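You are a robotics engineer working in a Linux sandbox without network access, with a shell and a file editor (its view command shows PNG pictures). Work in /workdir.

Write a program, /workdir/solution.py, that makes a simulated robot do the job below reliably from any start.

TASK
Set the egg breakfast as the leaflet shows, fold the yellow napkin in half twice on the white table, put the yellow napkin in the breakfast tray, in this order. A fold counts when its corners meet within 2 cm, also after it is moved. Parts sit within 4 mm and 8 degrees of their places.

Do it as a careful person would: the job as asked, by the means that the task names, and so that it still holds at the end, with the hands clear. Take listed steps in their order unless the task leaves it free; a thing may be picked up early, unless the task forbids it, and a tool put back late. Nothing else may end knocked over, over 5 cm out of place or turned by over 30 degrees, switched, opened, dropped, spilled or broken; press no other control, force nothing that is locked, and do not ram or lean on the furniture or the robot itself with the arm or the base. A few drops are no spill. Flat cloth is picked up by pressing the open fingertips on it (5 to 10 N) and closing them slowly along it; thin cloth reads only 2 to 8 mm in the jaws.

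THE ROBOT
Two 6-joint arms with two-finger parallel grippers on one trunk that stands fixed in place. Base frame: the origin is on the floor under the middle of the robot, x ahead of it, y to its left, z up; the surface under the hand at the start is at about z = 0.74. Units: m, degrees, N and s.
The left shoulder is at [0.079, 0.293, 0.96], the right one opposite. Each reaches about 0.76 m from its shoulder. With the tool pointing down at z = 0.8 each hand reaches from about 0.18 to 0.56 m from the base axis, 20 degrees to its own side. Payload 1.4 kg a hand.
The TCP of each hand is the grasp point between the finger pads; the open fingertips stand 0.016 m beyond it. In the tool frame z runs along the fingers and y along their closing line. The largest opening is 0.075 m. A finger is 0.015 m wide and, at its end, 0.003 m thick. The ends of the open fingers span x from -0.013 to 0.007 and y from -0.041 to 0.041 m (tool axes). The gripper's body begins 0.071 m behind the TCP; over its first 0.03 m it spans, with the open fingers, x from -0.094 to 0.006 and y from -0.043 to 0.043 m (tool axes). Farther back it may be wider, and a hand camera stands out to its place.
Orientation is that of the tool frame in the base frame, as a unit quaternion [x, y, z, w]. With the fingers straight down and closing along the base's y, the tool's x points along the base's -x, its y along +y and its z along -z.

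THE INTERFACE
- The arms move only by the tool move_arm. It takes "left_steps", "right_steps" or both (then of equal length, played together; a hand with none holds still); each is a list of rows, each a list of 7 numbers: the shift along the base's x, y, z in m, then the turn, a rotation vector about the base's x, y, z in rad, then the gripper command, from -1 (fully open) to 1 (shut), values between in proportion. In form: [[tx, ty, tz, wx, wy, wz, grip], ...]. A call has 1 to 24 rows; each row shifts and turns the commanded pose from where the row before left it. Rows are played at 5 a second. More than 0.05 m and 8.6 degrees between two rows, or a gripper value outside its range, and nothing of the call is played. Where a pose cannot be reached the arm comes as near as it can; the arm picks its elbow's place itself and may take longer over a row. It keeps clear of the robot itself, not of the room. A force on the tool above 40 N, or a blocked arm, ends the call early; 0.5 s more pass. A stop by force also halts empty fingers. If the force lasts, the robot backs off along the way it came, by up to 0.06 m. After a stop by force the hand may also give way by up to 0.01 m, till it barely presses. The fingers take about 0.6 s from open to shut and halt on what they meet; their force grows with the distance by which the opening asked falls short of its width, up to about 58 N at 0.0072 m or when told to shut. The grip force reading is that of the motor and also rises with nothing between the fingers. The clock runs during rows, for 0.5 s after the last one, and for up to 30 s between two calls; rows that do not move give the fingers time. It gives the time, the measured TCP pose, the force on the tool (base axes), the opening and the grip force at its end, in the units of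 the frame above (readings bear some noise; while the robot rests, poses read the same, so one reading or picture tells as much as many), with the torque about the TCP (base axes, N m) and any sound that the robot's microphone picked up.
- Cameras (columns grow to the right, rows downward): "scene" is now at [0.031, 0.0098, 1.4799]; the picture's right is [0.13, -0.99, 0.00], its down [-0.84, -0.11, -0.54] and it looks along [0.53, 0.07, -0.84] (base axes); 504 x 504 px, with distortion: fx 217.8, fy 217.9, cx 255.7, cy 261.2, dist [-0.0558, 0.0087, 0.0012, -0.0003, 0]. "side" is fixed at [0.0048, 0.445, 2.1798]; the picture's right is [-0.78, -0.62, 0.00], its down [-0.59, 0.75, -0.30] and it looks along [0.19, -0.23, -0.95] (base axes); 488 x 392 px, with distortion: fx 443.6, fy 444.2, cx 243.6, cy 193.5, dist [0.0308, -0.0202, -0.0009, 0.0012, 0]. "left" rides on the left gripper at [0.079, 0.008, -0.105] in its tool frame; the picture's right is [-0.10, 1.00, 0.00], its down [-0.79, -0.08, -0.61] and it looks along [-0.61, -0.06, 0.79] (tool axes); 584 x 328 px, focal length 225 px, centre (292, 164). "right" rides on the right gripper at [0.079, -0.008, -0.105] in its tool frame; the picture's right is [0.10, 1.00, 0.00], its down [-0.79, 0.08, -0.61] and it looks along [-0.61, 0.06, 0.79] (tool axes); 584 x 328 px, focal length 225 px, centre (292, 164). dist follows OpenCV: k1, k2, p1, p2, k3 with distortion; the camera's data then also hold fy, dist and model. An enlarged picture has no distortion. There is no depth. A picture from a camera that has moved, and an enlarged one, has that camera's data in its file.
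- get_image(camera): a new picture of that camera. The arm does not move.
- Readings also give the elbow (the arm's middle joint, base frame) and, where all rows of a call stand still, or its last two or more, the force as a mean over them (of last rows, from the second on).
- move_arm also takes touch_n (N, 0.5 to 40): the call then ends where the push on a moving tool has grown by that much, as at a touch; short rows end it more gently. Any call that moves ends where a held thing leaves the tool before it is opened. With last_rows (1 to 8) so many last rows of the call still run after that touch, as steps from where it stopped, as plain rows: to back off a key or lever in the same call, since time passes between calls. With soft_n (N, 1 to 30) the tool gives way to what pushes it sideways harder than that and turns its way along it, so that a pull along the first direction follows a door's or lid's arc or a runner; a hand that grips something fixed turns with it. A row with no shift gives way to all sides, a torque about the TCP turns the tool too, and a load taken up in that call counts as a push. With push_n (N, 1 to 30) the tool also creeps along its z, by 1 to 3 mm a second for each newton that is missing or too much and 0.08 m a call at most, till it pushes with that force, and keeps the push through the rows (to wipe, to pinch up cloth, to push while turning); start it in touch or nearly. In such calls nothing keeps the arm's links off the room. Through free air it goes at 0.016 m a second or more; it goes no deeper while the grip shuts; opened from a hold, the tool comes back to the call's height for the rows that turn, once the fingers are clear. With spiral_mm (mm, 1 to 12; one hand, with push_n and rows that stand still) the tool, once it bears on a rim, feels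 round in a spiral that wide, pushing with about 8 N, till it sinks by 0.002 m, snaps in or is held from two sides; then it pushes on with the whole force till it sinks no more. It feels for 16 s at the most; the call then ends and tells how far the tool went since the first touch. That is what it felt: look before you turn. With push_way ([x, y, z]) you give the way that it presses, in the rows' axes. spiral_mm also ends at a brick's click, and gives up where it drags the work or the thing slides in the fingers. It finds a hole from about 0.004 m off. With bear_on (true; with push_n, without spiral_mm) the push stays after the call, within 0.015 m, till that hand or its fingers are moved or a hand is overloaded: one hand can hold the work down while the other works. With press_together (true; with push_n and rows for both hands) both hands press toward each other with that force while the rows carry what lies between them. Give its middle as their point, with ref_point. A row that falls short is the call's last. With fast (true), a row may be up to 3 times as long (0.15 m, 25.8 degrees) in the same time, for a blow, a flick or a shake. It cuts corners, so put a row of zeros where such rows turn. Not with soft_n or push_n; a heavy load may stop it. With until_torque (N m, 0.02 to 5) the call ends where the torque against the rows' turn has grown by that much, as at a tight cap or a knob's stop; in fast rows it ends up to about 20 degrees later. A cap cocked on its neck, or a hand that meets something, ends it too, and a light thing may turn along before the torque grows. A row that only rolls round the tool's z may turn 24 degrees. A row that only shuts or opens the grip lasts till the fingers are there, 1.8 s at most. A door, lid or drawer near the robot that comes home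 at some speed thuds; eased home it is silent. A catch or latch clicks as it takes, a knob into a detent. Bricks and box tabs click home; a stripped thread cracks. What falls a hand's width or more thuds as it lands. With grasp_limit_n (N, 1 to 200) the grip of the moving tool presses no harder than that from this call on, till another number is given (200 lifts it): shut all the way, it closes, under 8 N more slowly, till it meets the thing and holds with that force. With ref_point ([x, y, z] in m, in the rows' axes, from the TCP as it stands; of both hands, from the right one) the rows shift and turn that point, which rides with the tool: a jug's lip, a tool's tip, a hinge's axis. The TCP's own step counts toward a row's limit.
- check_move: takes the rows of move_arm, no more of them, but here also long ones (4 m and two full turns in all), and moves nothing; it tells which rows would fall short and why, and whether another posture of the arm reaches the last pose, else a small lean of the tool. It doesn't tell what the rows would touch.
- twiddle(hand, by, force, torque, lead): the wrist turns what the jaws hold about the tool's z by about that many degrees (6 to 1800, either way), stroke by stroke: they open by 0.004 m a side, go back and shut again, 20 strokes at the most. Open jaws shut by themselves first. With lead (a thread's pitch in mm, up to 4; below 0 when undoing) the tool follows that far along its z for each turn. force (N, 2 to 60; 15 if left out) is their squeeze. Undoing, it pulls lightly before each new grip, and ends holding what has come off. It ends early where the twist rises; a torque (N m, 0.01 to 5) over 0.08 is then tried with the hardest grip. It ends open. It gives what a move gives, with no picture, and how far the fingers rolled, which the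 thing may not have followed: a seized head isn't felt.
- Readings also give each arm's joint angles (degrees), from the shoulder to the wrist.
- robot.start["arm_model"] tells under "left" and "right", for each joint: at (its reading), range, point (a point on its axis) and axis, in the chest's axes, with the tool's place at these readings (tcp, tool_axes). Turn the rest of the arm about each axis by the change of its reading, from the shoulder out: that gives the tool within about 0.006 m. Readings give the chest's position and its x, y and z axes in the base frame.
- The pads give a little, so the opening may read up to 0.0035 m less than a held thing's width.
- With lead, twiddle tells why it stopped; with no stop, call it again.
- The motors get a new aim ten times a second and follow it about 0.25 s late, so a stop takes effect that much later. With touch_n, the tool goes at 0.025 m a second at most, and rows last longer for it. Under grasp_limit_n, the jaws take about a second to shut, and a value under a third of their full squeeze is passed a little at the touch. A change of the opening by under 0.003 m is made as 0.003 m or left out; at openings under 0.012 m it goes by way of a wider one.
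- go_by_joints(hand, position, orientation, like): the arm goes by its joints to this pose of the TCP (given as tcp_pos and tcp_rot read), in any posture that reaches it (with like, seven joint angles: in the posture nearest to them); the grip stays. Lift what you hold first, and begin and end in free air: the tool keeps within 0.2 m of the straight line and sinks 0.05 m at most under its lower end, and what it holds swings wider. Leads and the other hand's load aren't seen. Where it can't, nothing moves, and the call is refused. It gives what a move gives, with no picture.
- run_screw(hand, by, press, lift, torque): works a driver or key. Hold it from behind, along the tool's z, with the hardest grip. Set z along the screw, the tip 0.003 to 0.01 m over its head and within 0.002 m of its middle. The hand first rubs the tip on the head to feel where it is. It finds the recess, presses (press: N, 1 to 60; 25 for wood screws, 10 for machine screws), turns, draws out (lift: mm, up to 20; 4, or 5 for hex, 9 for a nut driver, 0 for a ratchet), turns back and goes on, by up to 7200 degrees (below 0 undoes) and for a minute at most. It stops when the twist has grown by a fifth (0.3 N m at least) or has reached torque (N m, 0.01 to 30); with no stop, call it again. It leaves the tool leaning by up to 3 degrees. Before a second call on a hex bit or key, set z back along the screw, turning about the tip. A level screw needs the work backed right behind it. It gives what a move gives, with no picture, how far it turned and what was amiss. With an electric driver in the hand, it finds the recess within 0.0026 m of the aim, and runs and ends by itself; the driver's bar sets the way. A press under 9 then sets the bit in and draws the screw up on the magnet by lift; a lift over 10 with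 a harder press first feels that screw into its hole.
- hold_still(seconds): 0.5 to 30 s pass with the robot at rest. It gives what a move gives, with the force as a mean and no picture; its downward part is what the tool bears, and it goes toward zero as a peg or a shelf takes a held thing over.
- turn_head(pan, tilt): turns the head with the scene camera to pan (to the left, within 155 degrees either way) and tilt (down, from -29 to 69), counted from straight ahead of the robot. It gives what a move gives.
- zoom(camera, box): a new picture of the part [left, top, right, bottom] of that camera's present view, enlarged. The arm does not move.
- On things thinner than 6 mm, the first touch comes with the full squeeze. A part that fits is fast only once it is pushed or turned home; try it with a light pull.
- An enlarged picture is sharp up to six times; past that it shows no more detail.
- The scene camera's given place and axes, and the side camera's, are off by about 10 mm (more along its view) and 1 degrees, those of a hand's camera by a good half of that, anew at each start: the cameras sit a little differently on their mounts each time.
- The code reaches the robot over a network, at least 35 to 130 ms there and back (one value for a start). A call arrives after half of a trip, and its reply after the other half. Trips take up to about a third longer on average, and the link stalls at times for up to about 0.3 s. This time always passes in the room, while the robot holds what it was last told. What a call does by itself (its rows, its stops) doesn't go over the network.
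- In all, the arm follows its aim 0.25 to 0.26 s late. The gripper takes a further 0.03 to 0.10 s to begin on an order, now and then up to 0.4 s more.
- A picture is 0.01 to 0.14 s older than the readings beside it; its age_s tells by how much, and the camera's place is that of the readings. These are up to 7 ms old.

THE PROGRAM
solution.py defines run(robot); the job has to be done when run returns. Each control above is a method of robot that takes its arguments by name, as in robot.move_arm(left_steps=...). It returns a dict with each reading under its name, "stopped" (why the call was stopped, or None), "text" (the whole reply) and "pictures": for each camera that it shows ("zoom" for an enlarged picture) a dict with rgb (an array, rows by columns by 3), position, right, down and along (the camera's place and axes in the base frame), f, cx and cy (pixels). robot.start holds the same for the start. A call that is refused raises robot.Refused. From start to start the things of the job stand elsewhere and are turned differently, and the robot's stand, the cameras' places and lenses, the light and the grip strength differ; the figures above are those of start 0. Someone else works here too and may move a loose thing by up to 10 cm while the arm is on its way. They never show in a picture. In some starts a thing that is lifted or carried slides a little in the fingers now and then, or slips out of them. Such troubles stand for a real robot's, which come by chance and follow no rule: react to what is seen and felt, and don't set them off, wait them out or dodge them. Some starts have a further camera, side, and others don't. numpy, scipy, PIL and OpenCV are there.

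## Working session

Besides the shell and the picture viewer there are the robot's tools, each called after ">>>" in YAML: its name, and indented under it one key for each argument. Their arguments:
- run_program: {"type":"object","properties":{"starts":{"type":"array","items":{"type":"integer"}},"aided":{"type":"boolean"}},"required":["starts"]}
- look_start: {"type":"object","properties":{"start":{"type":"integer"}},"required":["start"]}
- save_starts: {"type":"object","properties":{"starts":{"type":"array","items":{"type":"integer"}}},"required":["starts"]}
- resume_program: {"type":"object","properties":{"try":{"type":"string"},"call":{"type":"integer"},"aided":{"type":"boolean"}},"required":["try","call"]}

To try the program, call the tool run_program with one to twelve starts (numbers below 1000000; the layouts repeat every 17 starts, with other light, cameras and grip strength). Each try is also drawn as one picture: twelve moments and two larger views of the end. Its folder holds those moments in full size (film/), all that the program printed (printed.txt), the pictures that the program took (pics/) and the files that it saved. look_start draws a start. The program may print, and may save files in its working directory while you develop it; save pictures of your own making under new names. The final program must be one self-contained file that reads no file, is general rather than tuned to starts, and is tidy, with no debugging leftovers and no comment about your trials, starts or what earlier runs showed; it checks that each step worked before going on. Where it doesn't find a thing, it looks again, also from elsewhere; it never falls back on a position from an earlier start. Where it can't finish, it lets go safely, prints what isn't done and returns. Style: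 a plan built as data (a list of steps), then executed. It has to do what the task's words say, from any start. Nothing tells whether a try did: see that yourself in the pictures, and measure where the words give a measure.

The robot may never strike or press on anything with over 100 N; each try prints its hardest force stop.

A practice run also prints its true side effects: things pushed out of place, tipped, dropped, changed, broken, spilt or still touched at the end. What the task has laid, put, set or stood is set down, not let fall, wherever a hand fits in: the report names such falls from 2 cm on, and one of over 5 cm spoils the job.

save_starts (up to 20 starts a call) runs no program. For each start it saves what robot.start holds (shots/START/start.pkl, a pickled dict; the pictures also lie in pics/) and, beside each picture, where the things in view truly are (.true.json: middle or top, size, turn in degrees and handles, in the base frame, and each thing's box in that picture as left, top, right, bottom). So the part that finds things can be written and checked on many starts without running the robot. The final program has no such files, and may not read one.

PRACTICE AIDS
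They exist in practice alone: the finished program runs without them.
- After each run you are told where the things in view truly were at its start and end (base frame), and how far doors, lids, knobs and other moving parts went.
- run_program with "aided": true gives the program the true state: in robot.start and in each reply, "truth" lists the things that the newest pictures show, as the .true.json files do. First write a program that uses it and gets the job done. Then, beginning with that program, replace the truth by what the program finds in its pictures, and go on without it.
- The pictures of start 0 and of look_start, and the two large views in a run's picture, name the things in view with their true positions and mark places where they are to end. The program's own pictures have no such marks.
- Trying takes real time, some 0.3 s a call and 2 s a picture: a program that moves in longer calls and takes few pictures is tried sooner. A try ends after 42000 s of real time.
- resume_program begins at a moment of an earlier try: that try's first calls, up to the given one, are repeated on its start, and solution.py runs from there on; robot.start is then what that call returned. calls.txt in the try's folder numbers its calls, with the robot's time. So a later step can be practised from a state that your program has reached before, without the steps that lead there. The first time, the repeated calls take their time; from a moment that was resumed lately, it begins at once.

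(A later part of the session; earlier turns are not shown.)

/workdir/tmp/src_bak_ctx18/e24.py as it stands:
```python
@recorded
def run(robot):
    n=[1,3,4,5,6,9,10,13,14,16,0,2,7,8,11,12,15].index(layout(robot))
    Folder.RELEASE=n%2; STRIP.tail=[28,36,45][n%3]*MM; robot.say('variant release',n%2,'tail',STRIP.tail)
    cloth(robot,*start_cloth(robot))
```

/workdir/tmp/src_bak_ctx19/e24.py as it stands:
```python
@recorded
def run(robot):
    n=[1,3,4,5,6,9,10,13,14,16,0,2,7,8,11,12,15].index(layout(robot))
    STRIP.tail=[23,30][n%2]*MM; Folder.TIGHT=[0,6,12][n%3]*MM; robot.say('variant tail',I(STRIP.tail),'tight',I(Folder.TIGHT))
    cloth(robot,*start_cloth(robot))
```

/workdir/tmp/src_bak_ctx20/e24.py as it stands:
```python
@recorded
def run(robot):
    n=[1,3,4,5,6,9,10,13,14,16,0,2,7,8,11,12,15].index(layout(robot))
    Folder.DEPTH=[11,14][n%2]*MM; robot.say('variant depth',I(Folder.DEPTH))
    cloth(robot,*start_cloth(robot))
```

```bash
cd /workdir; ls src; cat src/p9c_folder.py
```

```text
dev.py
e1.py
e10.py
e11.py
e12.py
e13.py
e14.py
e15.py
e16.py
e17.py
e18.py
e19.py
e2.py
e20.py
e21.py
e22.py
e23.py
e24.py
e25.py
e3.py
e4.py
e5.py
e6.py
e7.py
e8.py
e9.py
exp_base.py
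kin.py
off.py
p1_math.py
p2_vision.py
p3_shapes.py
p4_robot.py
p5_belief.py
p6_find.py
p7_cell.py
p8_parts.py
p9a_napkin_sight.py
p9b_hands.py
p9c_folder.py
vis0.py
x_cloth.py
x_cone.py
x_f2.py
x_f3.py
x_face.py
x_flap.py
x_fold.py
x_parts.py
x_spy.py
x_two.py


# ---------------------------------------------------------------- folding the napkin

def swerve(levers, paths):
    """How far the flat napkin turns as a fingertip draws it along each of some paths.

    Points are complex numbers, and the levers run from the napkin's middle to the fingertip.
    """
    turns, gyration = 0, 0.135
    for step in np.diff(paths, axis=0):
        turns = turns + (np.conj(levers * np.exp(1j * turns)) * step).imag / (gyration ** 2 + np.abs(levers) ** 2)
    return turns


def complex_of(point):
    return point[0] + 1j * point[1]


class Bite:
    """How a corner is drawn over the table's left edge and gripped there (mm).

    These are the cloth's thickness, how far the corner juts out, and how far from the near hem the fingers take it.
    The drawing finger, which points that far below level (degrees), presses `ahead` of the near hem and `inward` along it.
    """

    def __init__(self, thickness, overhang, tail, ahead, inward, pitch=32, gain=1.0):
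        self.thickness, self.overhang, self.tail = thickness * MM, overhang * MM, tail * MM
        self.ahead, self.inward, self.pitch, self.gain = ahead * MM, inward * MM, pitch, gain

    def spot(self, corner, along):
        return on_table(corner + self.ahead * np.cross(along, Z) - self.inward * along, self.thickness)


SHEET, STRIP, PACKET = Bite(2, 25, 21, 60, 52, gain=1.07), Bite(4, 26, 26, 55, 50), Bite(8, 34, 12, 48, 48, pitch=40)


class Folder:
    """Folds the napkin and lays it in the tray.

    Cloth is taken by its faces: the left hand grips what has been drawn over the table's left edge, and the right hand
    grips the hem that the left hand has raised.  Corners are counted anticlockwise from the far right one.
    """
    SAIL = unit([0.145, 0.11, 0.275])

    def __init__(self, cell):
        self.cell, self.body, self.belief, self.hands = cell, cell.body, cell.belief, Hands(cell)
        self.left, self.right = self.body.arms
        self.width, self.length, self.yaw = 0.0, 0.0, 90 * DEG

    # ---- seeing

    def outline(self, arm=None, height=MM, around=None):
        """The napkin as a hand or, with no arm, the head sees it; the head looks to the left of the tray by default."""
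        if arm:
            return Outline(self.belief.look(arm, around), self.cell.whites[arm.side], height)
        y = self.belief.tray[1, 3]
        picture = self.belief.look(None, box(0.18, 0.75, y + 0.08, y + 0.62) if around is None else around)
        for arm in self.body.arms:
            for centre, radius in zip(*arm.spheres(arm.pose, arm.gap)):
                picture.block(np.tile(centre, (3, 1)), radius * picture.scale(centre))
        return Outline(picture, self.cell.whites['scene'], height)

    def survey(self, height=MM, yaw=0.0):
        """The napkin's outline and corners, seen with the arms out of the way, and with the head turned if need be."""
        self.cell.park(*self.body.arms)
        for pan in (None, 25, 0):
            if pan is not None:
                self.body.turn_head(pan, 57)
            with suppress(Trouble):
                outline = self.outline(None, height, None if pan is None else box(0.18, 0.8, -0.3, 0.65))
                return outline, outline.square(yaw)
        raise Trouble('the napkin is not to be seen')

    def measure(self):
        """The corners of the flat napkin, of which the tray may hide the first."""
        corners = self.survey()[1]
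        corners[0] = corners[1] + corners[3] - corners[2]
        width, length = map(norm, sides(corners))
        if abs(norm(corners[2] - corners[0]) - norm(corners[3] - corners[1])) > 0.06 or min(width, length) < 0.3:
            raise Trouble('the napkin does not lie flat')
        self.width, self.length = max(self.width, width), max(self.length, length)
        return corners

    def strip(self):
        return self.folded(self.width, self.length / 2, 2 * MM)

    def packet(self):
        return self.folded(self.width / 2, self.length / 2, 3 * MM, self.yaw)

    def folded(self, width, length, height, yaw=0.0):
        """The corners of the napkin, which should have been folded to about this size."""
        corners = self.survey(height, yaw)[1]
        if np.abs(np.linalg.norm(sides(corners), axis=1) - [width, length]).max() > 0.045:
            raise Trouble('the fold has not come out square')
        return corners

    def corner(self, arm, near, ways, reach, height=2 * MM):
        """A corner on the table as a hand or the head sees it, or where it is expected if it is hidden."""
        with suppress(Trouble):
            return on_table(self.outline(arm, height).corner(near, ways, reach))
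        return near

    def jutting(self, near, along, bite):
        """The corner by the table's edge as if it didn't droop, seen from the left hand straight above the edge."""
        arm, edge = self.left, self.cell.left
        above = on_table(near) + np.array([36 - 90 * max(along[0], 0), -14, 57]) * MM
        self.cell.travel({arm: self.hands.posture(arm, above, slanted(-47, 40), (15, 25, 10))}, {arm: 0})
        outline = self.outline(arm, bite.thickness / 2)
        (x, y), close = outline.points[:, :2].T, outline.around(near, 0.07)
        hem = outline.outermost(close & (np.abs(y - min(edge, near[1]) + 13 * MM) < 9 * MM), np.cross(Z, along))
        tip = outline.outermost(close & (np.abs(x - hem[0] - 0.02) < 0.02), Y)
        return on_table(hem + along * (tip[1] + 0.08 * max(tip[1] - edge, 0) - hem[1]) / along[1])

    def holds(self, arm):
        return 0.3 * MM < arm.gap < 14 * MM

    def insist(self, *arms):
        if not all(map(self.holds, arms)):
            raise Trouble('the napkin has slipped out')

    # ---- moving it over the table

    def free(self):
        """Draws the napkin out from under the tray if that stands on it, while the right hand lifts the tray's rim."""
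        for _ in range(3):
            corners = self.measure()
            hem = corners[0] + np.linspace(0, 1, 30)[:, None] * (corners[3] - corners[0])
            gap = (np.abs(apply(inv(self.belief.tray), hem)[:, :2]) - TRAY.HALF).max(1).min()
            if gap > 3 * MM:
                return
            rim, spot = self.lift_rim(), on_table(corners.mean(0) + 0.11 * Y, SHEET.thickness)
            try:
                self.haul([spot, spot + (18 * MM - gap) * Y])
            finally:
                self.lower_rim(rim)
            self.cell.find_tray()
        raise Trouble('the tray stands on the napkin')

    def lift_rim(self):
        """Tips the tray a little by its left wall.  Returns the tool's pose for setting it down."""
        arm, tray, opening = self.right, self.belief.tray, 35 * MM
        out = tray[:3, 0] * np.sign(tray[1, 0])
        ahead = np.cross(out, Z)
        rim = tray[:3, 3] + (TRAY.HALF[0] - TRAY.WALL / 2) * out - 0.01 * ahead + 11 * MM * Z
        T = self.hands.posture(arm, rim, pointing(heading(ahead), 20 * DEG), (5, 40, 2), [0.06 * Z], opening=opening, room=2 * MM)
        self.cell.travel({arm: shifted(T, 0.06 * Z)}, {arm: opening})
        self.body.move({arm: arm.line(shifted(T, 0.025 * Z), 0.07)}, rest=1)
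        self.body.settle({arm: arm.target}, MM, 2)
        self.body.move({arm: arm.line(T, 0.05)}, rest=1)
        self.body.grip(arm, 0, 4)
        self.body.grip(arm, 0, 2)
        if abs(arm.gap - TRAY.WALL) < 6 * MM:
            tipped = nudge(np.r_[0, 0, 0, 3.6 * DEG * ahead], tray[:3, 3] - TRAY.HALF[0] * out) @ T
            self.body.move({arm: arm.line(tipped, 0.04)}, rest=2, free=False, pushes=[2 * Z])
        return T

    def lower_rim(self, T):
        arm = self.right
        self.body.move({arm: arm.line(T, 0.04)}, rest=1, free=False)
        self.body.grip(arm, 35 * MM, 3)
        self.body.move({arm: arm.line(shifted(T, 0.06 * Z), 0.07)}, free=False)
        self.cell.park(*self.body.arms)

    def haul(self, points):
        wish = pointing(heading(points[len(points) // 2] - self.left.base))
        self.hands.drag(self.left, points, wish, (25, 15, 60), 7)

    @property
    def nearest(self):
        """How near to the robot the left hand can grip at the table's edge."""
        return 0.345 if self.cell.left < 0.388 else 0.325

    def bring(self):
        """Draws the flat napkin to where both hands can take its near hem.  Returns its corners."""
        for attempt in range(4):
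            corners = self.measure()
            spot = complex_of(SHEET.spot(corners[2], unit(sides(corners)[0])))
            path = spot + np.linspace(0, 1j, 12) * (self.cell.left + SHEET.overhang - corners[2, 1]) / SHEET.gain
            later = path[-1] + (complex_of(corners.T) - spot) * np.exp(1j * swerve(spot - complex_of(corners.mean(0)), path))
            misses = [(self.nearest - later[2].real) / (6 * MM), (0.316 - later[3].real) / (6 * MM), (later[2].real - 0.38) / 0.02,
                      abs(np.angle(later[1] - later[2]) + 3 * DEG) / (7 * DEG)]
            course = self.course(corners)
            if max(misses) < 1 + 0.8 * attempt or norm(course[-1] - course[0]) < 8 * MM:
                return corners
            self.haul(course)
        raise Trouble('the napkin cannot be brought within reach')

    def course(self, corners):
        """The fingertip's way that brings the flat napkin beside the table's edge, and turns it square as it trails."""
        corner, left, far = map(complex_of, (corners[2], *sides(corners)))
        u, v, bulge = (grid.ravel() for grid in np.meshgrid(*[np.linspace(0.1, 0.9, 12)] * 2, np.linspace(-0.16, 0.16, 5)))
        spots, levers = corner - u * left + v * far, (0.5 - u) * left + (v - 0.5) * far
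        goal = np.clip(corner.real, self.nearest, 0.36) + 1j * (self.cell.left - 0.02)
        shares, turns = np.linspace(0, 1, 25)[:, None], 4 * DEG - np.angle(far)
        for _ in range(2):
            ways = goal + (spots - corner) * np.exp(1j * turns) - spots
            paths = spots + shares * ways * (1 + 4j * bulge * (1 - shares))
            turns = swerve(levers, paths)
        lacks = [np.abs(turns + np.angle(far) - 4 * DEG) / (4 * DEG), np.abs(bulge) / 0.12,
                 (paths.imag.max(0) - self.cell.left + 0.023) / 0.002, (max(self.cell.near + 0.03, 0.265) - paths.real.min(0)) / 0.005,
                 (0.07 - (np.conj(levers) * ways).real / np.abs(ways)) / 0.05,
                 (np.abs(paths - complex_of(self.left.base)).max(0) - 0.5) / 0.04]
        best = paths[::4, (np.maximum(lacks, 0) ** 2).sum(0).argmin()]
        return [np.array([point.real, point.imag, TABLE + SHEET.thickness]) for point in best]

    # ---- taking it at the table's edge

    def by_edge(self, x):
        """Gives the open left hand's pose at the table's edge, for a height of the lower fingertip and a share of the way out."""
        point, out = np.array([x, self.cell.left + 9 * MM, TABLE + 6 * MM]), np.array([-0.03, 0.05, 0])
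        R = self.hands.posture(self.left, point, slanted(-47, 27), (15, 25, 10), [out - 0.015 * Z, out + 0.06 * Z], opening=OPEN)[:3, :3]
        return lambda height, share=0.0: opened(held_at(on_table(point + share * out, height), R, END), OPEN)

    def reach_under(self, at, height):
        """Brings the open left hand down beside the table, and near to its edge."""
        arm = self.left
        self.cell.travel({arm: at(0.03, 1)}, {arm: OPEN})
        self.body.move(through({arm: [arm.target, at(height, 1), at(height, 0.4)]}, 0.08), rest=1)
        self.body.settle({arm: arm.target}, 2 * MM, 1)

    def find_edges(self):
        """Sees where the table ends beside the napkin, and has the left hand feel exactly where that is."""
        outline, corners = self.survey()
        start, white = on_table(corners[2] + 0.02 * X - 0.02 * Y), self.cell.whites['scene']
        self.cell.left = table_edge(outline.picture, white, start, Y, 0.35 * X)
        self.cell.near = -table_edge(outline.picture, white, start, -X, -0.35 * Y)
        self.cell.backdrop.pose[0, 3] = max(self.cell.backdrop.pose[0, 3], corners[:, 0].max() + 0.02)
        arm, at = self.left, self.by_edge(self.nearest + 0.035)
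        self.reach_under(at, -0.02)
        spot = self.hands.touch(arm, at(-0.02), Y, self.cell.left, 3, 8 * MM)
        felt = apply(arm.pose, spot)[1]
        self.cell.left = np.clip(self.cell.left, felt - 15 * MM, felt + 5 * MM)
        self.belief.feel(arm, spot, Y, self.cell.left)
        self.body.move(through({arm: [arm.pose, at(-0.02, 1), at(0.03, 1)]}, 0.08), free=False)

    def present(self, corner, along, bite):
        """Draws the cloth until a corner juts over the table's edge, and returns where that corner is.

        The near hem runs `along` to the corner.
        """
        for attempt in range(5):
            lack = self.cell.left + bite.overhang - corner[1]
            if abs(lack) > (4 + attempt) * MM:
                spot = bite.spot(corner, along)
                points = [spot, spot + lack / bite.gain * Y]
                corner = corner + bite.gain * self.hands.drag(self.left, points, slanted(-48, bite.pitch), (15, 25, 10), 4.5)
            elif attempt:
                return corner
            corner = self.jutting(corner, along, bite)
        raise Trouble("the napkin cannot be drawn over the table's edge")

    def grip(self, corner, bite):
        """Raises the lower finger under the jutting cloth, and shuts the upper one on it.  Tells whether that holds it."""
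        arm, at, low = self.left, self.by_edge(corner[0] + bite.tail), -bite.overhang - 8 * MM
        self.reach_under(at, low)
        for gap in np.array([5, 10, 15]) * MM:
            under = against(at(low), OPEN, Y, self.cell.left + gap)
            up = shifted(under, (6 * MM - low) * Z)
            self.body.move({arm: arm.line(under, 0.05) + [under] + arm.line(up, 0.05, under)}, rest=1, free=False)
            if up[2, 3] - arm.pose[2, 3] < 14 * MM:
                openings, shut = np.linspace(OPEN, 0, 7), opened(shifted(up, 2 * MM * Z), -OPEN)
                self.body.move({arm: [opened(shut, opening) for opening in openings[1:]]}, {arm: openings}, rest=3, free=False)
                if self.holds(arm):
                    return True
                break
        self.body.grip(arm, 0.05, 2)
        self.hands.draw({arm: [0.03 * Y, 0.045 * Y + 0.08 * Z]})
        return False

    def take(self, find, bite):
        """Takes the cloth with the left hand by the third of the corners that `find` gives.  Returns where they all lay then."""
        for _ in range(3):
            corners = on_table(find())
< truncated lines 327-340 >
...f.left: -hold @ along}, hold @ np.cross(along, Z)
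        self.raise_hem(other, insets[self.left])
        insets[self.right] = self.straddle(other)
        Drape(self, insets, tail).fold()

    def raise_hem(self, corner, inset):
        """Lifts the left hand until the near hem rises steeply from its other corner."""
        arm, start = self.left, fingertips(self.left.pose)
        way = corner + (max(self.width, self.length) - inset) * self.SAIL - start
        self.hands.glide([{arm: (start + [across, across, up] * way, slanted(-48, 27 + 28 * up), (15, 20, 25))}
                          for across, up in ((0.06, 0.25), (0.4, 0.7), (1, 1))], 0.09, rest=2)
        self.insist(arm)

    def straddle(self, corner):
        """Grips the rising hem with the right hand, and returns about how far from its corner."""
        arm, opening, wish = self.right, 0.07, slanted(heading(self.SAIL) / DEG + 3, 36, 0)
        for up in np.array([42, 58, 74]) * MM:
            self.cell.park(arm)
            corner = self.corner(None, corner, (level(-140 * DEG),), 0.06)
            point = corner + np.array([8.2, 29.5, 33]) * MM + (up - 45 * MM) * self.SAIL + 13 * MM * wish[:, 2]
            T = self.hands.posture(arm, point, wish, (10, 10, 8), [-0.05 * wish[:, 2]], opening=opening)
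            before = shifted(T, -0.05 * T[:3, 2])
            with suppress(Trouble):
                self.cell.travel({arm: before}, {arm: opening})
                self.body.settle({arm: before}, 1.5 * MM, 2)
                self.body.move({arm: arm.line(T, 0.05)}, rest=1, free=False)
                self.body.play({arm: [arm.aim] * 6}, {arm: [0.05, 0.03, 0.015, 0]}, grasp_limit_n=200)
                if self.holds(arm):
                    return up - 5 * MM
                self.body.grip(arm, opening, 2)
                self.body.move({arm: arm.line(before, 0.06)}, free=False)
        raise Trouble("the napkin's second corner cannot be gripped")

    # ---- the second fold

    def fold_again(self):
        """Turns the strip's left end over, and lays it on the right end."""
        arm, spot = self.left, on_table(self.strip()[3] + 0.045 * X + 0.03 * Y, STRIP.thickness)

        def wish(ahead, turned):
            return rot((36 + 109 * turned) * DEG * ahead) @ slanted(-45, 0), (15, 20, 25)

        touched, q = self.hands.probe(arm, spot, *wish(X, 1))
        corner, other = self.take(self.strip, STRIP)[2:]
        other = self.corner(None, other, (-X, -Y), 0.06)
        along, start = unit(corner - other), on_table(fingertips(arm.pose))
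        ahead = np.cross(along, Z)
        hold = (start - corner) @ ahead * ahead - (start - corner) @ along * along
        span = norm(other + hold - start)
        self.belief.feel(arm, touched, Z, spot[2], q)

        def key(back, height, turned):
            return {arm: (other + hold + 4 * MM * ahead + (back - 4 * MM) * along + height * Z, *wish(ahead, turned))}

        def sight(reach):
            return self.corner(arm, other, (-ahead, -along), reach, 3 * MM)

        other = other + 2 * MM * ahead - 5 * MM * along
        way = [key(0.97 * span, 0.04, 0.1), key(0.78 * span, 0.112, 0.3), key(0.48 * span, 0.172, 0.55)]
        for _ in range(2):
            self.hands.glide(way + [key(0.082, 0.16, 0.68), key(0.04, 0.125, 0.8)], 0.085, rest=1)
            self.insist(arm)
            other = sight(0.04)
            self.hands.glide([key(0.017, 0.075, 0.95)], 0.07, rest=1)
            other = sight(0.035)
            self.hands.glide([key(0.006, 0.04, 1)], 0.06, rest=1)
            before, other = other, sight(0.03)
            if norm(other - before) < 7 * MM:
                break
            other = other + (other - before) / 2
            way = [key(0.025, 0.08, 0.95), key(0.05, 0.13, 0.8)]
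        self.hands.glide([key(0.001, 0.026, 1), key(0, 0.016, 1)], 0.04, rest=1)
        out = unit(-along - 0.35 * ahead)
        self.body.play({arm: [arm.aim] * 3}, {arm: [12 * MM]})
        self.hands.draw({arm: [0.01 * out + 0.004 * Z, 0.036 * out + 0.006 * Z, 0.045 * out + 0.06 * Z]})
        self.tidy(self.packet()[2], unit(ahead + along))

    def tidy(self, tip, inward, floor=0.0):
        """Strokes the packet's loose corners flat, and evens them by pushing each of their edges a little way in."""
        arm, ways = self.left, [rot(turn * DEG * Z) @ inward for turn in (45, -45)]

        def above(offset, wish, leeway, reach):
            T = self.hands.posture(arm, on_table(tip + offset, floor), wish, leeway, [0.06 * Z], room=4 * MM)
            self.cell.travel({arm: shifted(T, 0.06 * Z)}, {arm: 0})
            seen = self.corner(arm, tip, (-ways[0], -ways[1]), reach, floor + 2 * MM)
            return seen, shifted(T, flat(seen - tip))

        tip, T = above(0.03 * inward, pointing(heading(tip - arm.base)), (12, 12, 60), 0.045)
        self.smooth(shifted(T, -0.014 * inward), inward, floor)
        for way, along in (ways, ways[::-1]):
            wish = max((pointing(heading(side * along)) for side in (1, -1)), key=lambda R: R[:, 0] @ (arm.base - tip))
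            tip, T = above(8 * MM * along - 9 * MM * way, wish, (5, 5, 8), 0.025)
            self.push_edge(T, way)

    def push_edge(self, T, way):
        self.hands.stroke(self.left, [T, shifted(T, 0.017 * way)], 3)

    def smooth(self, T, inward, floor):
        """Strokes the layers at a corner flat, from within."""
        arm = self.left
        self.body.move(through({arm: [arm.target, shifted(T, 0.035 * inward + 0.03 * Z), shifted(T, 0.012 * Z)]}, 0.06), free=False)
        self.hands.touch(arm, T, Z, TABLE + floor + 3 * MM, 3)
        self.body.move({arm: arm.line(shifted(arm.pose, 0.06 * Z), 0.06, arm.pose)}, free=False)

    # ---- into the tray

    def turn_packet(self):
        """Turns the packet until its loose corners point over the table's edge.  Returns its corners, those third."""
        goal = -20 * DEG
        for attempt in range(4):
            corners = self.packet()
            lack = goal - heading(corners[0] - corners[2]) - 45 * DEG
            if abs(lack) < (15 + 5 * attempt) * DEG:
                return corners
            middle, lever = on_table(corners.mean(0), PACKET.thickness), unit(corners[2] - corners[0])
            self.hands.wheel(self.left, middle + 0.055 * lever, middle - 0.082 * lever, lack)
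            self.yaw = goal
        raise Trouble('the folded napkin cannot be turned')

    def put_in_tray(self):
        """Lifts the packet by its four loose corners, and lays it on the tray's bed from the opposite corner on."""
        corners, arm, tray = self.take(self.turn_packet, PACKET), self.left, self.belief.tray
        start, way, diagonal = fingertips(arm.target), unit(corners[0] - corners[2]), np.hypot(self.width, self.length) / 2
        hang, skew = diagonal - (start - corners[2]) @ way, wrap(heading(arm.target[:3, 2]) - heading(way)) / DEG
        across = level(wrap(4 * heading(tray[:3, 0])) / 4 - 45 * DEG)
        far = apply(tray, TRAY.BED) + (diagonal / 2 + 0.004) * across

        def key(point, way, pitch=45):
            return {arm: (point, rot(heading(way) * Z) @ rot(pitch * DEG * Y) @ slanted(skew, 0), (40, 12, 15))}

        def over(back, height, pitch=45):
            return key(far - back * across + height * Z, across, pitch)

        self.hands.glide([key(start + out * way + up * Z, way, pitch) for out, up, pitch in
                          ((0.005, 0.04, 32), (0.04, 0.125, 42), (0.1, hang + 0.005, 45), (0.12, hang + 0.05, 45))], 0.09, rest=2)
        self.insist(arm)
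        back = next((back for back in np.arange(0.004, 0.07, 0.005) if arm.margin(held_at(
            far - back * across + (hang + 0.03) * Z, slanted(heading(far - arm.base) / DEG, 12), END)) > 6 * DEG), 0.07)
        halfway = on_table((start + 0.12 * way + far - back * across) / 2, hang + 0.055)
        self.hands.glide([key(halfway, way + across), over(back, hang + 0.03)], 0.12, rest=3)
        self.hands.glide([over(back, hang - 0.005), over(max(back + 0.025, 0.042), hang - 0.035), over(0.102, hang - 0.095),
                          over(hang - 0.06, 0.07, 38), over(hang - 0.026, 0.04, 31), over(hang - 0.015, 0.026, 28)], 0.06, rest=1)
        self.insist(arm)
        self.body.move({arm: [opened(arm.target, opening * MM) for opening in (4, 8, 8)]}, {arm: [18 * MM]}, free=False)
        self.hands.draw({arm: [-0.012 * across + 0.006 * Z, -0.03 * across + 0.016 * Z, -0.04 * across + 0.07 * Z]})
        self.tidy(far - (diagonal - 0.012) * across, across, TRAY.FLOOR)

    def check_tray(self):
        """Looks whether the folded napkin lies within the tray's bed."""
        self.cell.park(*self.body.arms)
        tray = self.belief.tray
        outline = self.outline(None, 0.015, apply(tray, box(-0.17, 0.17, -0.22, 0.15, 0, 0.02)))
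        if np.abs(apply(inv(tray), outline.points) - TRAY.BED)[:, :2].max() > TRAY.HALF[0] + 0.015:
            raise Trouble('the napkin does not lie within the tray')

    def let_go(self):
        """Lowers what the hands still hold to the table, lets go of it and clears the hands away."""
        arms = [arm for arm in self.body.arms if arm.opening == 0 and self.holds(arm)]
        with suppress(Trouble):
            if arms:
                self.hands.draw({arm: [min(0, TABLE + 0.03 - fingertips(arm.target)[2]) * Z] for arm in arms})
                self.hands.open(arms, 0.03)
                self.hands.draw({arm: [0.06 * Z - 0.04 * arm.target[:3, 2]] for arm in arms})
        self.cell.park(*self.body.arms)


class Drape:
    """The first fold, from when both hands hold the near hem, each some way in from its corner.

    Places count from the middle of the lane's near end: `ahead` along it, and `left` across it.
    """

    def __init__(self, folder, insets, tail):
        self.folder, self.hands, self.insets = folder, folder.hands, insets
        self.arms = left, right = folder.body.arms
        self.tails = {left: tail + 9 * MM, right: 22 * MM}
        edge, tray = folder.cell.left, apply(folder.belief.tray, TRAY.HALF[0] * np.array([X, -X]))[:, 1].max()
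        self.yaw, self.back = (4 * DEG, 0.068) if edge > 0.448 else (0.0, 0.088)
        self.ahead, self.left = level(self.yaw), level(self.yaw + np.pi / 2)
        middle = np.array([0.365, np.clip(tray + folder.width / 2 + 0.02, edge - 0.208, edge - 0.19), TABLE])
        self.corners = {arm: middle + arm.sign * folder.width / 2 * self.left for arm in self.arms}
        self.hem = unit(fingertips(left.target) - fingertips(right.target))
        self.skew = np.arcsin(self.hem @ right.target[:3, 2]) / DEG + 4

    def key(self, ahead, height, pitches, landing=False):
        """The held corners that far ahead of the lower ones and above them, with the hands pitched down by so many degrees."""
        left, right = self.arms
        wishes = {left: (rot(pitches[0] * DEG * Y) @ slanted(-48, 27), (15, 20, 25)),
                  right: (rot(pitches[1] * DEG * Y) @ slanted(self.skew, 0), (45, 6, 20))}
        return {arm: (self.corners[arm] + (ahead + self.tails[arm]) * self.ahead + (height + (0.03 - self.tails[arm]) / 2) * Z
                      - arm.sign * (self.insets[arm] - (1 + 3.5 * landing) * MM) * self.left, rot(self.yaw * Z) @ wish, leeway)
                for arm, (wish, leeway) in wishes.items()}

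    def hang(self, height):
        """Lifts the napkin clear of the table, keeping the hem just slack."""
        left, right = self.arms
        top = self.key(-self.back, height, (36, 25))
        starts, ends = (np.array(points) for points in ([fingertips(arm.target) for arm in self.arms], [top[arm][0] for arm in self.arms]))
        keys = []
        for share, up in ((0.12, 0.16), (0.35, 0.42), (0.6, 0.68), (0.82, 0.88)):
            hem = rot(share * between(self.hem, self.left)) @ self.hem
            middle = starts.mean(0) + [share * up, share, up] * (ends - starts).mean(0)
            half = ((1 - share) * norm(starts[0] - starts[1]) + share * norm(ends[0] - ends[1]) - 6 * MM) / 2
            ahead = unit(np.cross(hem, Z))
            frame = np.c_[ahead, hem, np.cross(ahead, hem)] @ rot((90 - 65 * share) * DEG * Y)
            keys.append({left: (middle + half * hem, blend(left.target, pose(rotation=top[left][1]), share)[:3, :3], top[left][2]),
                         right: (middle - half * hem, frame @ slanted(self.skew, 0), top[right][2])})
        self.hands.glide(keys + [top], 0.11, rest=3)
        self.folder.insist(*self.arms)

    def see_inset(self, arm):
        """Sees how far the hanging napkin sticks out beside the fingers, on their camera's side."""
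        with suppress(Trouble):
            x, y, _ = self.folder.outline(arm).in_tool(arm.pose, 12 * MM).T
            seen = x[(np.abs(y - 2 * MM) < 0.01) & (x < 0.1)].max(initial=0) - 6 * MM
            self.insets[arm] = np.clip(seen, self.insets[arm] - 0.012, self.insets[arm] + 0.012)

    def see_hem(self):
        """Sees where the lower corners have come to lie.  The right arm may hide its own."""
        left, right = self.arms
        with suppress(Trouble):
            outline = self.folder.outline(None, 2 * MM)
            self.corners[left] = on_table(outline.corner(self.corners[left], (-self.ahead, self.left), 0.07))
            self.corners[right] = on_table(outline.hem_end(self.corners[left], -self.folder.width * self.left, -self.ahead))
            self.corners[right] = on_table(outline.corner(self.corners[right], (-self.ahead, -self.left), 0.04))

    def sight(self, reach):
        """Has each hand see the corner under it."""
        for arm in self.arms:
            self.corners[arm] = self.folder.corner(arm, self.corners[arm], (-self.ahead, arm.sign * self.left), reach, 3 * MM)

    def fold(self):
        (left, right), key, glide = self.arms, self.key, self.hands.glide
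        hang = self.folder.length - 0.02
        self.hang(hang + 0.02)
        self.see_inset(right)
        glide([key(0.015 - self.back, hang - 0.008, (36, 25)), key(0.02, hang - 0.026, (40, 25)),
               key(0.07, hang - 0.052, (40, 23)), key(0.11, hang - 0.082, (40, 20)), key(0.143, 0.22, (40, 18))], 0.08)
        self.see_hem()
        glide([key(self.folder.length / 2 - 0.022, 0.18, (40, 15))], 0.07)
        self.see_hem()
        glide([key(0.095, 0.17, (36, 15)), key(0.03, 0.12, (25, 22)), key(0.009, 0.072, (14, 28))], 0.07, rest=1)
        self.folder.insist(*self.arms)
        self.sight(0.04)
        glide([key(0.004, 0.043, (4, 31), True)], 0.05, rest=1)
        self.sight(0.02)
        glide([key(0, 0.024, (0, 31), True), key(0, 0.015, (0, 31), True)], 0.04, rest=1)
        self.release()

    def release(self):
        """Draws the fingers out from the corners."""
        left, right = self.arms
        for arm, up in ((right, 0.011), (left, 0.008)):
            self.hands.open([arm], 18 * MM)
            out = -unit(flat(arm.target[:3, 2]))
            self.hands.draw({arm: [0.034 * out + up * Z, 0.042 * out + 0.06 * Z]})
```

```bash
cd /workdir; cat src/p9b*.py; cat src/e25.py; cat src/e24.py
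```

```text
# ---------------------------------------------------------------- moves for handling cloth

END = np.array([1, 0, 16]) * MM
END_CORNERS = np.array([[6, 0, 16], [-5, 0, 16], [-13, 0, 8]]) * MM


def flat(v):
    return np.asarray(v) * [1, 1, 0]


def on_table(point, height=0.0):
    return flat(point) + (TABLE + height) * Z


def fingertips(T):
    return apply(T, END)


def slanted(yaw, pitch, roll=-90):
    """A tool rotation that points to a heading and that far below level, by default with one finger over the other (degrees)."""
    return pointing(yaw * DEG, (90 - pitch) * DEG) @ rot(roll * DEG * Z)


def opened(T, opening):
    """The pose in which the lower finger stays where it is at T when the shut hand opens."""
    return shifted(T, np.sign(T[2, 1]) * T[:3, 1] * opening / 2)


def leading(T, gap, normal):
    """The fingertips' corner that first meets a face with this normal; at an upright face, that of the lower finger."""
    corners = lattice(END_CORNERS, np.outer([gap / 2, gap / 2 + 3 * MM, -gap / 2, -gap / 2 - 3 * MM], Y))
    if normal[2] == 0:
        corners = corners[apply(T, corners)[:, 2] < fingertips(T)[2]]
    return corners[(apply(T, corners) @ normal).argmin()]


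def against(T, gap, normal, offset):
    """The pose, shifted along the normal, in which the fingertips just meet the plane with that normal and offset."""
    return shifted(T, (offset - apply(T, leading(T, gap, normal)) @ normal) * normal)


def through(keys, speed):
    """For each arm a path that eases its fingertips through its key poses, in step with the other's."""
    tips = {arm: [T @ pose(END) for T in poses] for arm, poses in keys.items()}
    lengths = np.max([[max(norm((B - A)[:3, 3]), 0.14 * norm(rotvec(B @ inv(A)))) for A, B in zip(poses, poses[1:])]
                      for poses in tips.values()], axis=0)
    marks = np.r_[0, np.cumsum(lengths + 1e-6)]
    places = np.interp(eased(marks[-1], speed) * marks[-1], marks, np.arange(len(marks))) * (1 - 1e-9)
    return {arm: [blend(poses[int(u)], poses[int(u) + 1], u % 1) @ pose(-END) for u in places] for arm, poses in tips.items()}


class Hands:
    """Moves of the fingertips, in which the wrists give way as far as reach and room demand."""
    TURNS = np.array([v for v in lattice(*(np.outer([0, 1, -1], axis) for axis in (X, Y, Z))) if 0 < np.abs(v).sum() < 3])

    def __init__(self, cell):
        self.cell, self.body = cell, cell.body

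    def crowding(self, arm, T, opening=4 * MM, others=(), room=8 * MM):
        """The cost of a pose for coming near the joints' limits, the robot's body, the things or the other arm."""
        lacks = [(7 * DEG - arm.margin(T)) / (1.5 * DEG), (12 * MM - arm.guard(T)) / (3 * MM),
                 (room - self.cell.clearance(arm, T, opening, touching=True)) / (2 * MM),
                 (35 * MM - self.cell.apart({**dict(others), arm: T}, opening)) / (8 * MM)]
        return (np.maximum(lacks, 0) ** 2).sum()

    def posture(self, arm, point, wish, leeway=(15, 15, 15), also=(), start=None, **needs):
        """The pose with the fingertips at a point that keeps nearest to a wished rotation.

        The leeway is in degrees about the tool's axes.  The pose has to be possible `also` when shifted by some offsets.
        """
        def cost(x):
            T = held_at(point, wish @ rot(x), END)
            return ((x / np.radians(leeway)) ** 2).sum() + sum(self.crowding(arm, shifted(T, by), **needs) for by in (0, *also))

        starts = [np.zeros(3)] + ([] if start is None else [rotvec(wish.T @ start[:3, :3])])
        best, x = min(((cost(x), x) for x in starts), key=first)
        turns, step = unit(self.TURNS), 12 * DEG
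        while step > DEG and best > 0:
            for k, turn in enumerate(turns):
                value = cost(x + step * turn)
                if value < best - 1e-3:
                    best, x, turns = value, x + step * turn, np.roll(turns, -k, 0)
                    break
            else:
                step /= 2
        return held_at(point, wish @ rot(x), END)

    def glide(self, keys, speed, rest=0, opening=4 * MM):
        """Takes fingertips through keys, each of which gives some arms a point, a wished rotation and its leeway."""
        poses = {arm: [arm.target] for arm in keys[0]}
        for key in keys:
            for arm, wanted in key.items():
                latest = {other: path[-1] for other, path in poses.items()}
                poses[arm].append(self.posture(arm, *wanted, start=latest[arm], others=latest, opening=opening))
        if self.body.move(through(poses, speed), rest=rest, free=False)['stopped']:
            raise Trouble('a hand has met something')

    def draw(self, ways, speed=0.05):
        """Takes each of some hands through offsets from where it is, without turning it."""
        keys = [{arm: (fingertips(arm.target) + by, arm.target[:3, :3]) for arm, by in zip(ways, offsets)}
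                for offsets in zip(*ways.values())]
        self.glide(keys, speed, opening=max(arm.opening for arm in ways))

    def open(self, arms, opening):
        """Opens hands by raising the upper finger."""
        self.body.move({arm: [opened(arm.target, share * opening) for share in (0.5, 1, 1)] for arm in arms},
                       {arm: [opening] for arm in arms}, free=False)

    def touch(self, arm, T, normal, offset, force=5, margin=0.0):
        """Feels, near the pose T and from a margin before it, for a face of the table.  Returns the tool's spot that meets it."""
        T, push, share = against(T, arm.opening, normal, offset), -force * normal, 0
        for depth in np.arange(MM - margin, 20 * MM, 8 * MM):
            path = arm.line(shifted(T, -depth * normal), 0.035)
            shares = [share] * len(path) + ([1, 1] if share else [0.33, 0.66, 1, 1, 1])
            self.body.move({arm: path}, rest=len(shares) - len(path), free=False, pushes=np.outer(shares, push))
            unhindered, share = arm.true(arm.goal + arm.give(arm.goal, push), arm.errors), 1
            if (fingertips(arm.pose) - fingertips(unhindered)) @ normal > 4.5 * MM:
                return leading(arm.pose, arm.opening, normal)
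        raise Trouble('the table is not to be felt')

    def probe(self, arm, point, wish, leeway):
        """Feels for the top at a point, in about the wished posture.  Returns the tool's spot and the motor angles at the touch."""
        T = self.posture(arm, point, wish, leeway, [0.07 * Z], room=14 * MM)
        self.cell.travel({arm: shifted(T, 0.07 * Z)}, {arm: 0})
        self.body.move({arm: arm.line(shifted(T, 0.03 * Z), 0.07)}, rest=1)
        touched = self.touch(arm, T, Z, point[2], 4, 12 * MM), arm.q
        self.body.move({arm: arm.line(shifted(T, 0.07 * Z), 0.07, arm.pose)}, free=False)
        return touched

    def stroke(self, arm, keys, force):
        """Presses the shut fingertips on cloth and slides them through key poses.  Returns how far they have gone."""
        height, low = fingertips(keys[0])[2], shifted(keys[0], 0.025 * Z)
        self.cell.travel({arm: shifted(low, 0.04 * Z)}, {arm: 0})
        self.body.move({arm: arm.line(low, 0.07)}, rest=1)
        self.body.settle({arm: low}, 1.5 * MM, 2)
        self.cell.belief.feel(arm, self.touch(arm, keys[0], Z, height), Z, height)
        start = fingertips(arm.pose)
        path = [against(shifted(T, start - fingertips(keys[0])), 0, Z, height) for T in through({arm: keys}, 0.06)[arm]]
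        steps = flat(np.diff([start, *map(fingertips, path)], axis=0))
        pushes = force * (0.25 * steps / np.maximum(np.linalg.norm(steps, axis=1, keepdims=True), MM) - Z)
        self.body.move({arm: path}, rest=2, free=False, pushes=pushes)
        end = fingertips(arm.pose)
        top = self.posture(arm, end + 0.055 * Z, keys[-1][:3, :3])
        self.body.move({arm: [held_at(end + 0.055 * share * Z, blend(keys[-1], top, share ** 2)[:3, :3], END)
                              for share in (0.02, 0.08, 0.2, 0.45, 0.8, 1)]}, free=False)
        return flat(end - start)

    def drag(self, arm, points, wish, leeway, force):
        """Draws cloth along with the shut fingers, through points on its top.  Returns how far they have gone."""
        needs = dict(also=[0.06 * Z + 0.012 * unit(flat(points[-1] - arm.base))], room=12 * MM)
        start = self.posture(arm, points[0], wish, leeway, **needs)
        end = self.posture(arm, points[-1], start[:3, :3], **needs)
        start = self.posture(arm, points[0], end[:3, :3], **needs)
        points = [*points[:-1], points[-1] + 2 * MM * unit(points[-1] - points[-2])]
        keys = [held_at(point, blend(start, end, k / (len(points) - 1))[:3, :3], END) for k, point in enumerate(points)]
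        return self.stroke(arm, keys, force)

    def wheel(self, arm, point, pivot, angle):
        """Turns cloth about a pivot, with the shut fingers pressed on a point of its top and turning along."""
        shares, options = np.linspace(0, 1, 7), []
        points = [np.minimum(pivot + rot(share * angle * Z) @ (point - pivot), [2, self.cell.left - 0.03, 2]) for share in shares]
        for swing in (0, 15, -15, 30):
            middle = heading(points[3] - arm.base) + swing * DEG
            keys = [self.posture(arm, point, pointing(middle + (share - 0.5) * angle), (8, 25, 1), [0.05 * Z], room=12 * MM)
                    for point, share in zip(points, shares)]
            options.append((sum(self.crowding(arm, T, room=12 * MM) + 3 * (1 + T[2, 2]) for T in keys), keys))
            if options[-1][0] < 2:
                break
        self.stroke(arm, min(options, key=first)[1], 4.5)
PLAIN=Folder.push_edge
def pinned(s,T,way):
    arm=s.left; side=np.sign(T[:3,1]@way); floor=fingertips(T)[2]
    P=held_at(fingertips(T)+.0245*way, rot(-3*DEG*np.cross(Z,way))@T[:3,:3],END)
    s.cell.travel({arm:shifted(P,.06*Z)},{arm:.044})
    s.body.move({arm:arm.line(shifted(P,.025*Z),.07)},rest=1); s.body.settle({arm:arm.target},1.5*MM,2)
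    s.hands.touch(arm,P,Z,floor,6)
    s.body.play({arm:[arm.aim]*6},{arm:[.04,.035,.03,.026]})
    s.body.robot.say('pinned gap',mm(arm.gap)); s.shots('squeezed')
    s.body.move({arm:arm.line(shifted(arm.pose,.06*Z),.06,arm.pose)},free=False); s.shots('pinned')
@recorded
def run(robot):
    c,F,shots=start_cloth(robot); F.shots=shots; odd=layout(robot)%2; tidy=F.tidy; smooth=F.smooth
    def sm(*a): shots('untidy'); smooth(*a); shots('smoothed')
    def td(tip,inward,floor=0.):
        F.push_edge=(lambda *a:pinned(F,*a)) if odd==(floor>0) else (lambda *a:PLAIN(F,*a))
        tidy(tip,inward,floor)
    F.smooth=sm; F.tidy=td
    cloth(robot,c,F,shots)
@recorded
def run(robot):
    cloth(robot,*start_cloth(robot))
```

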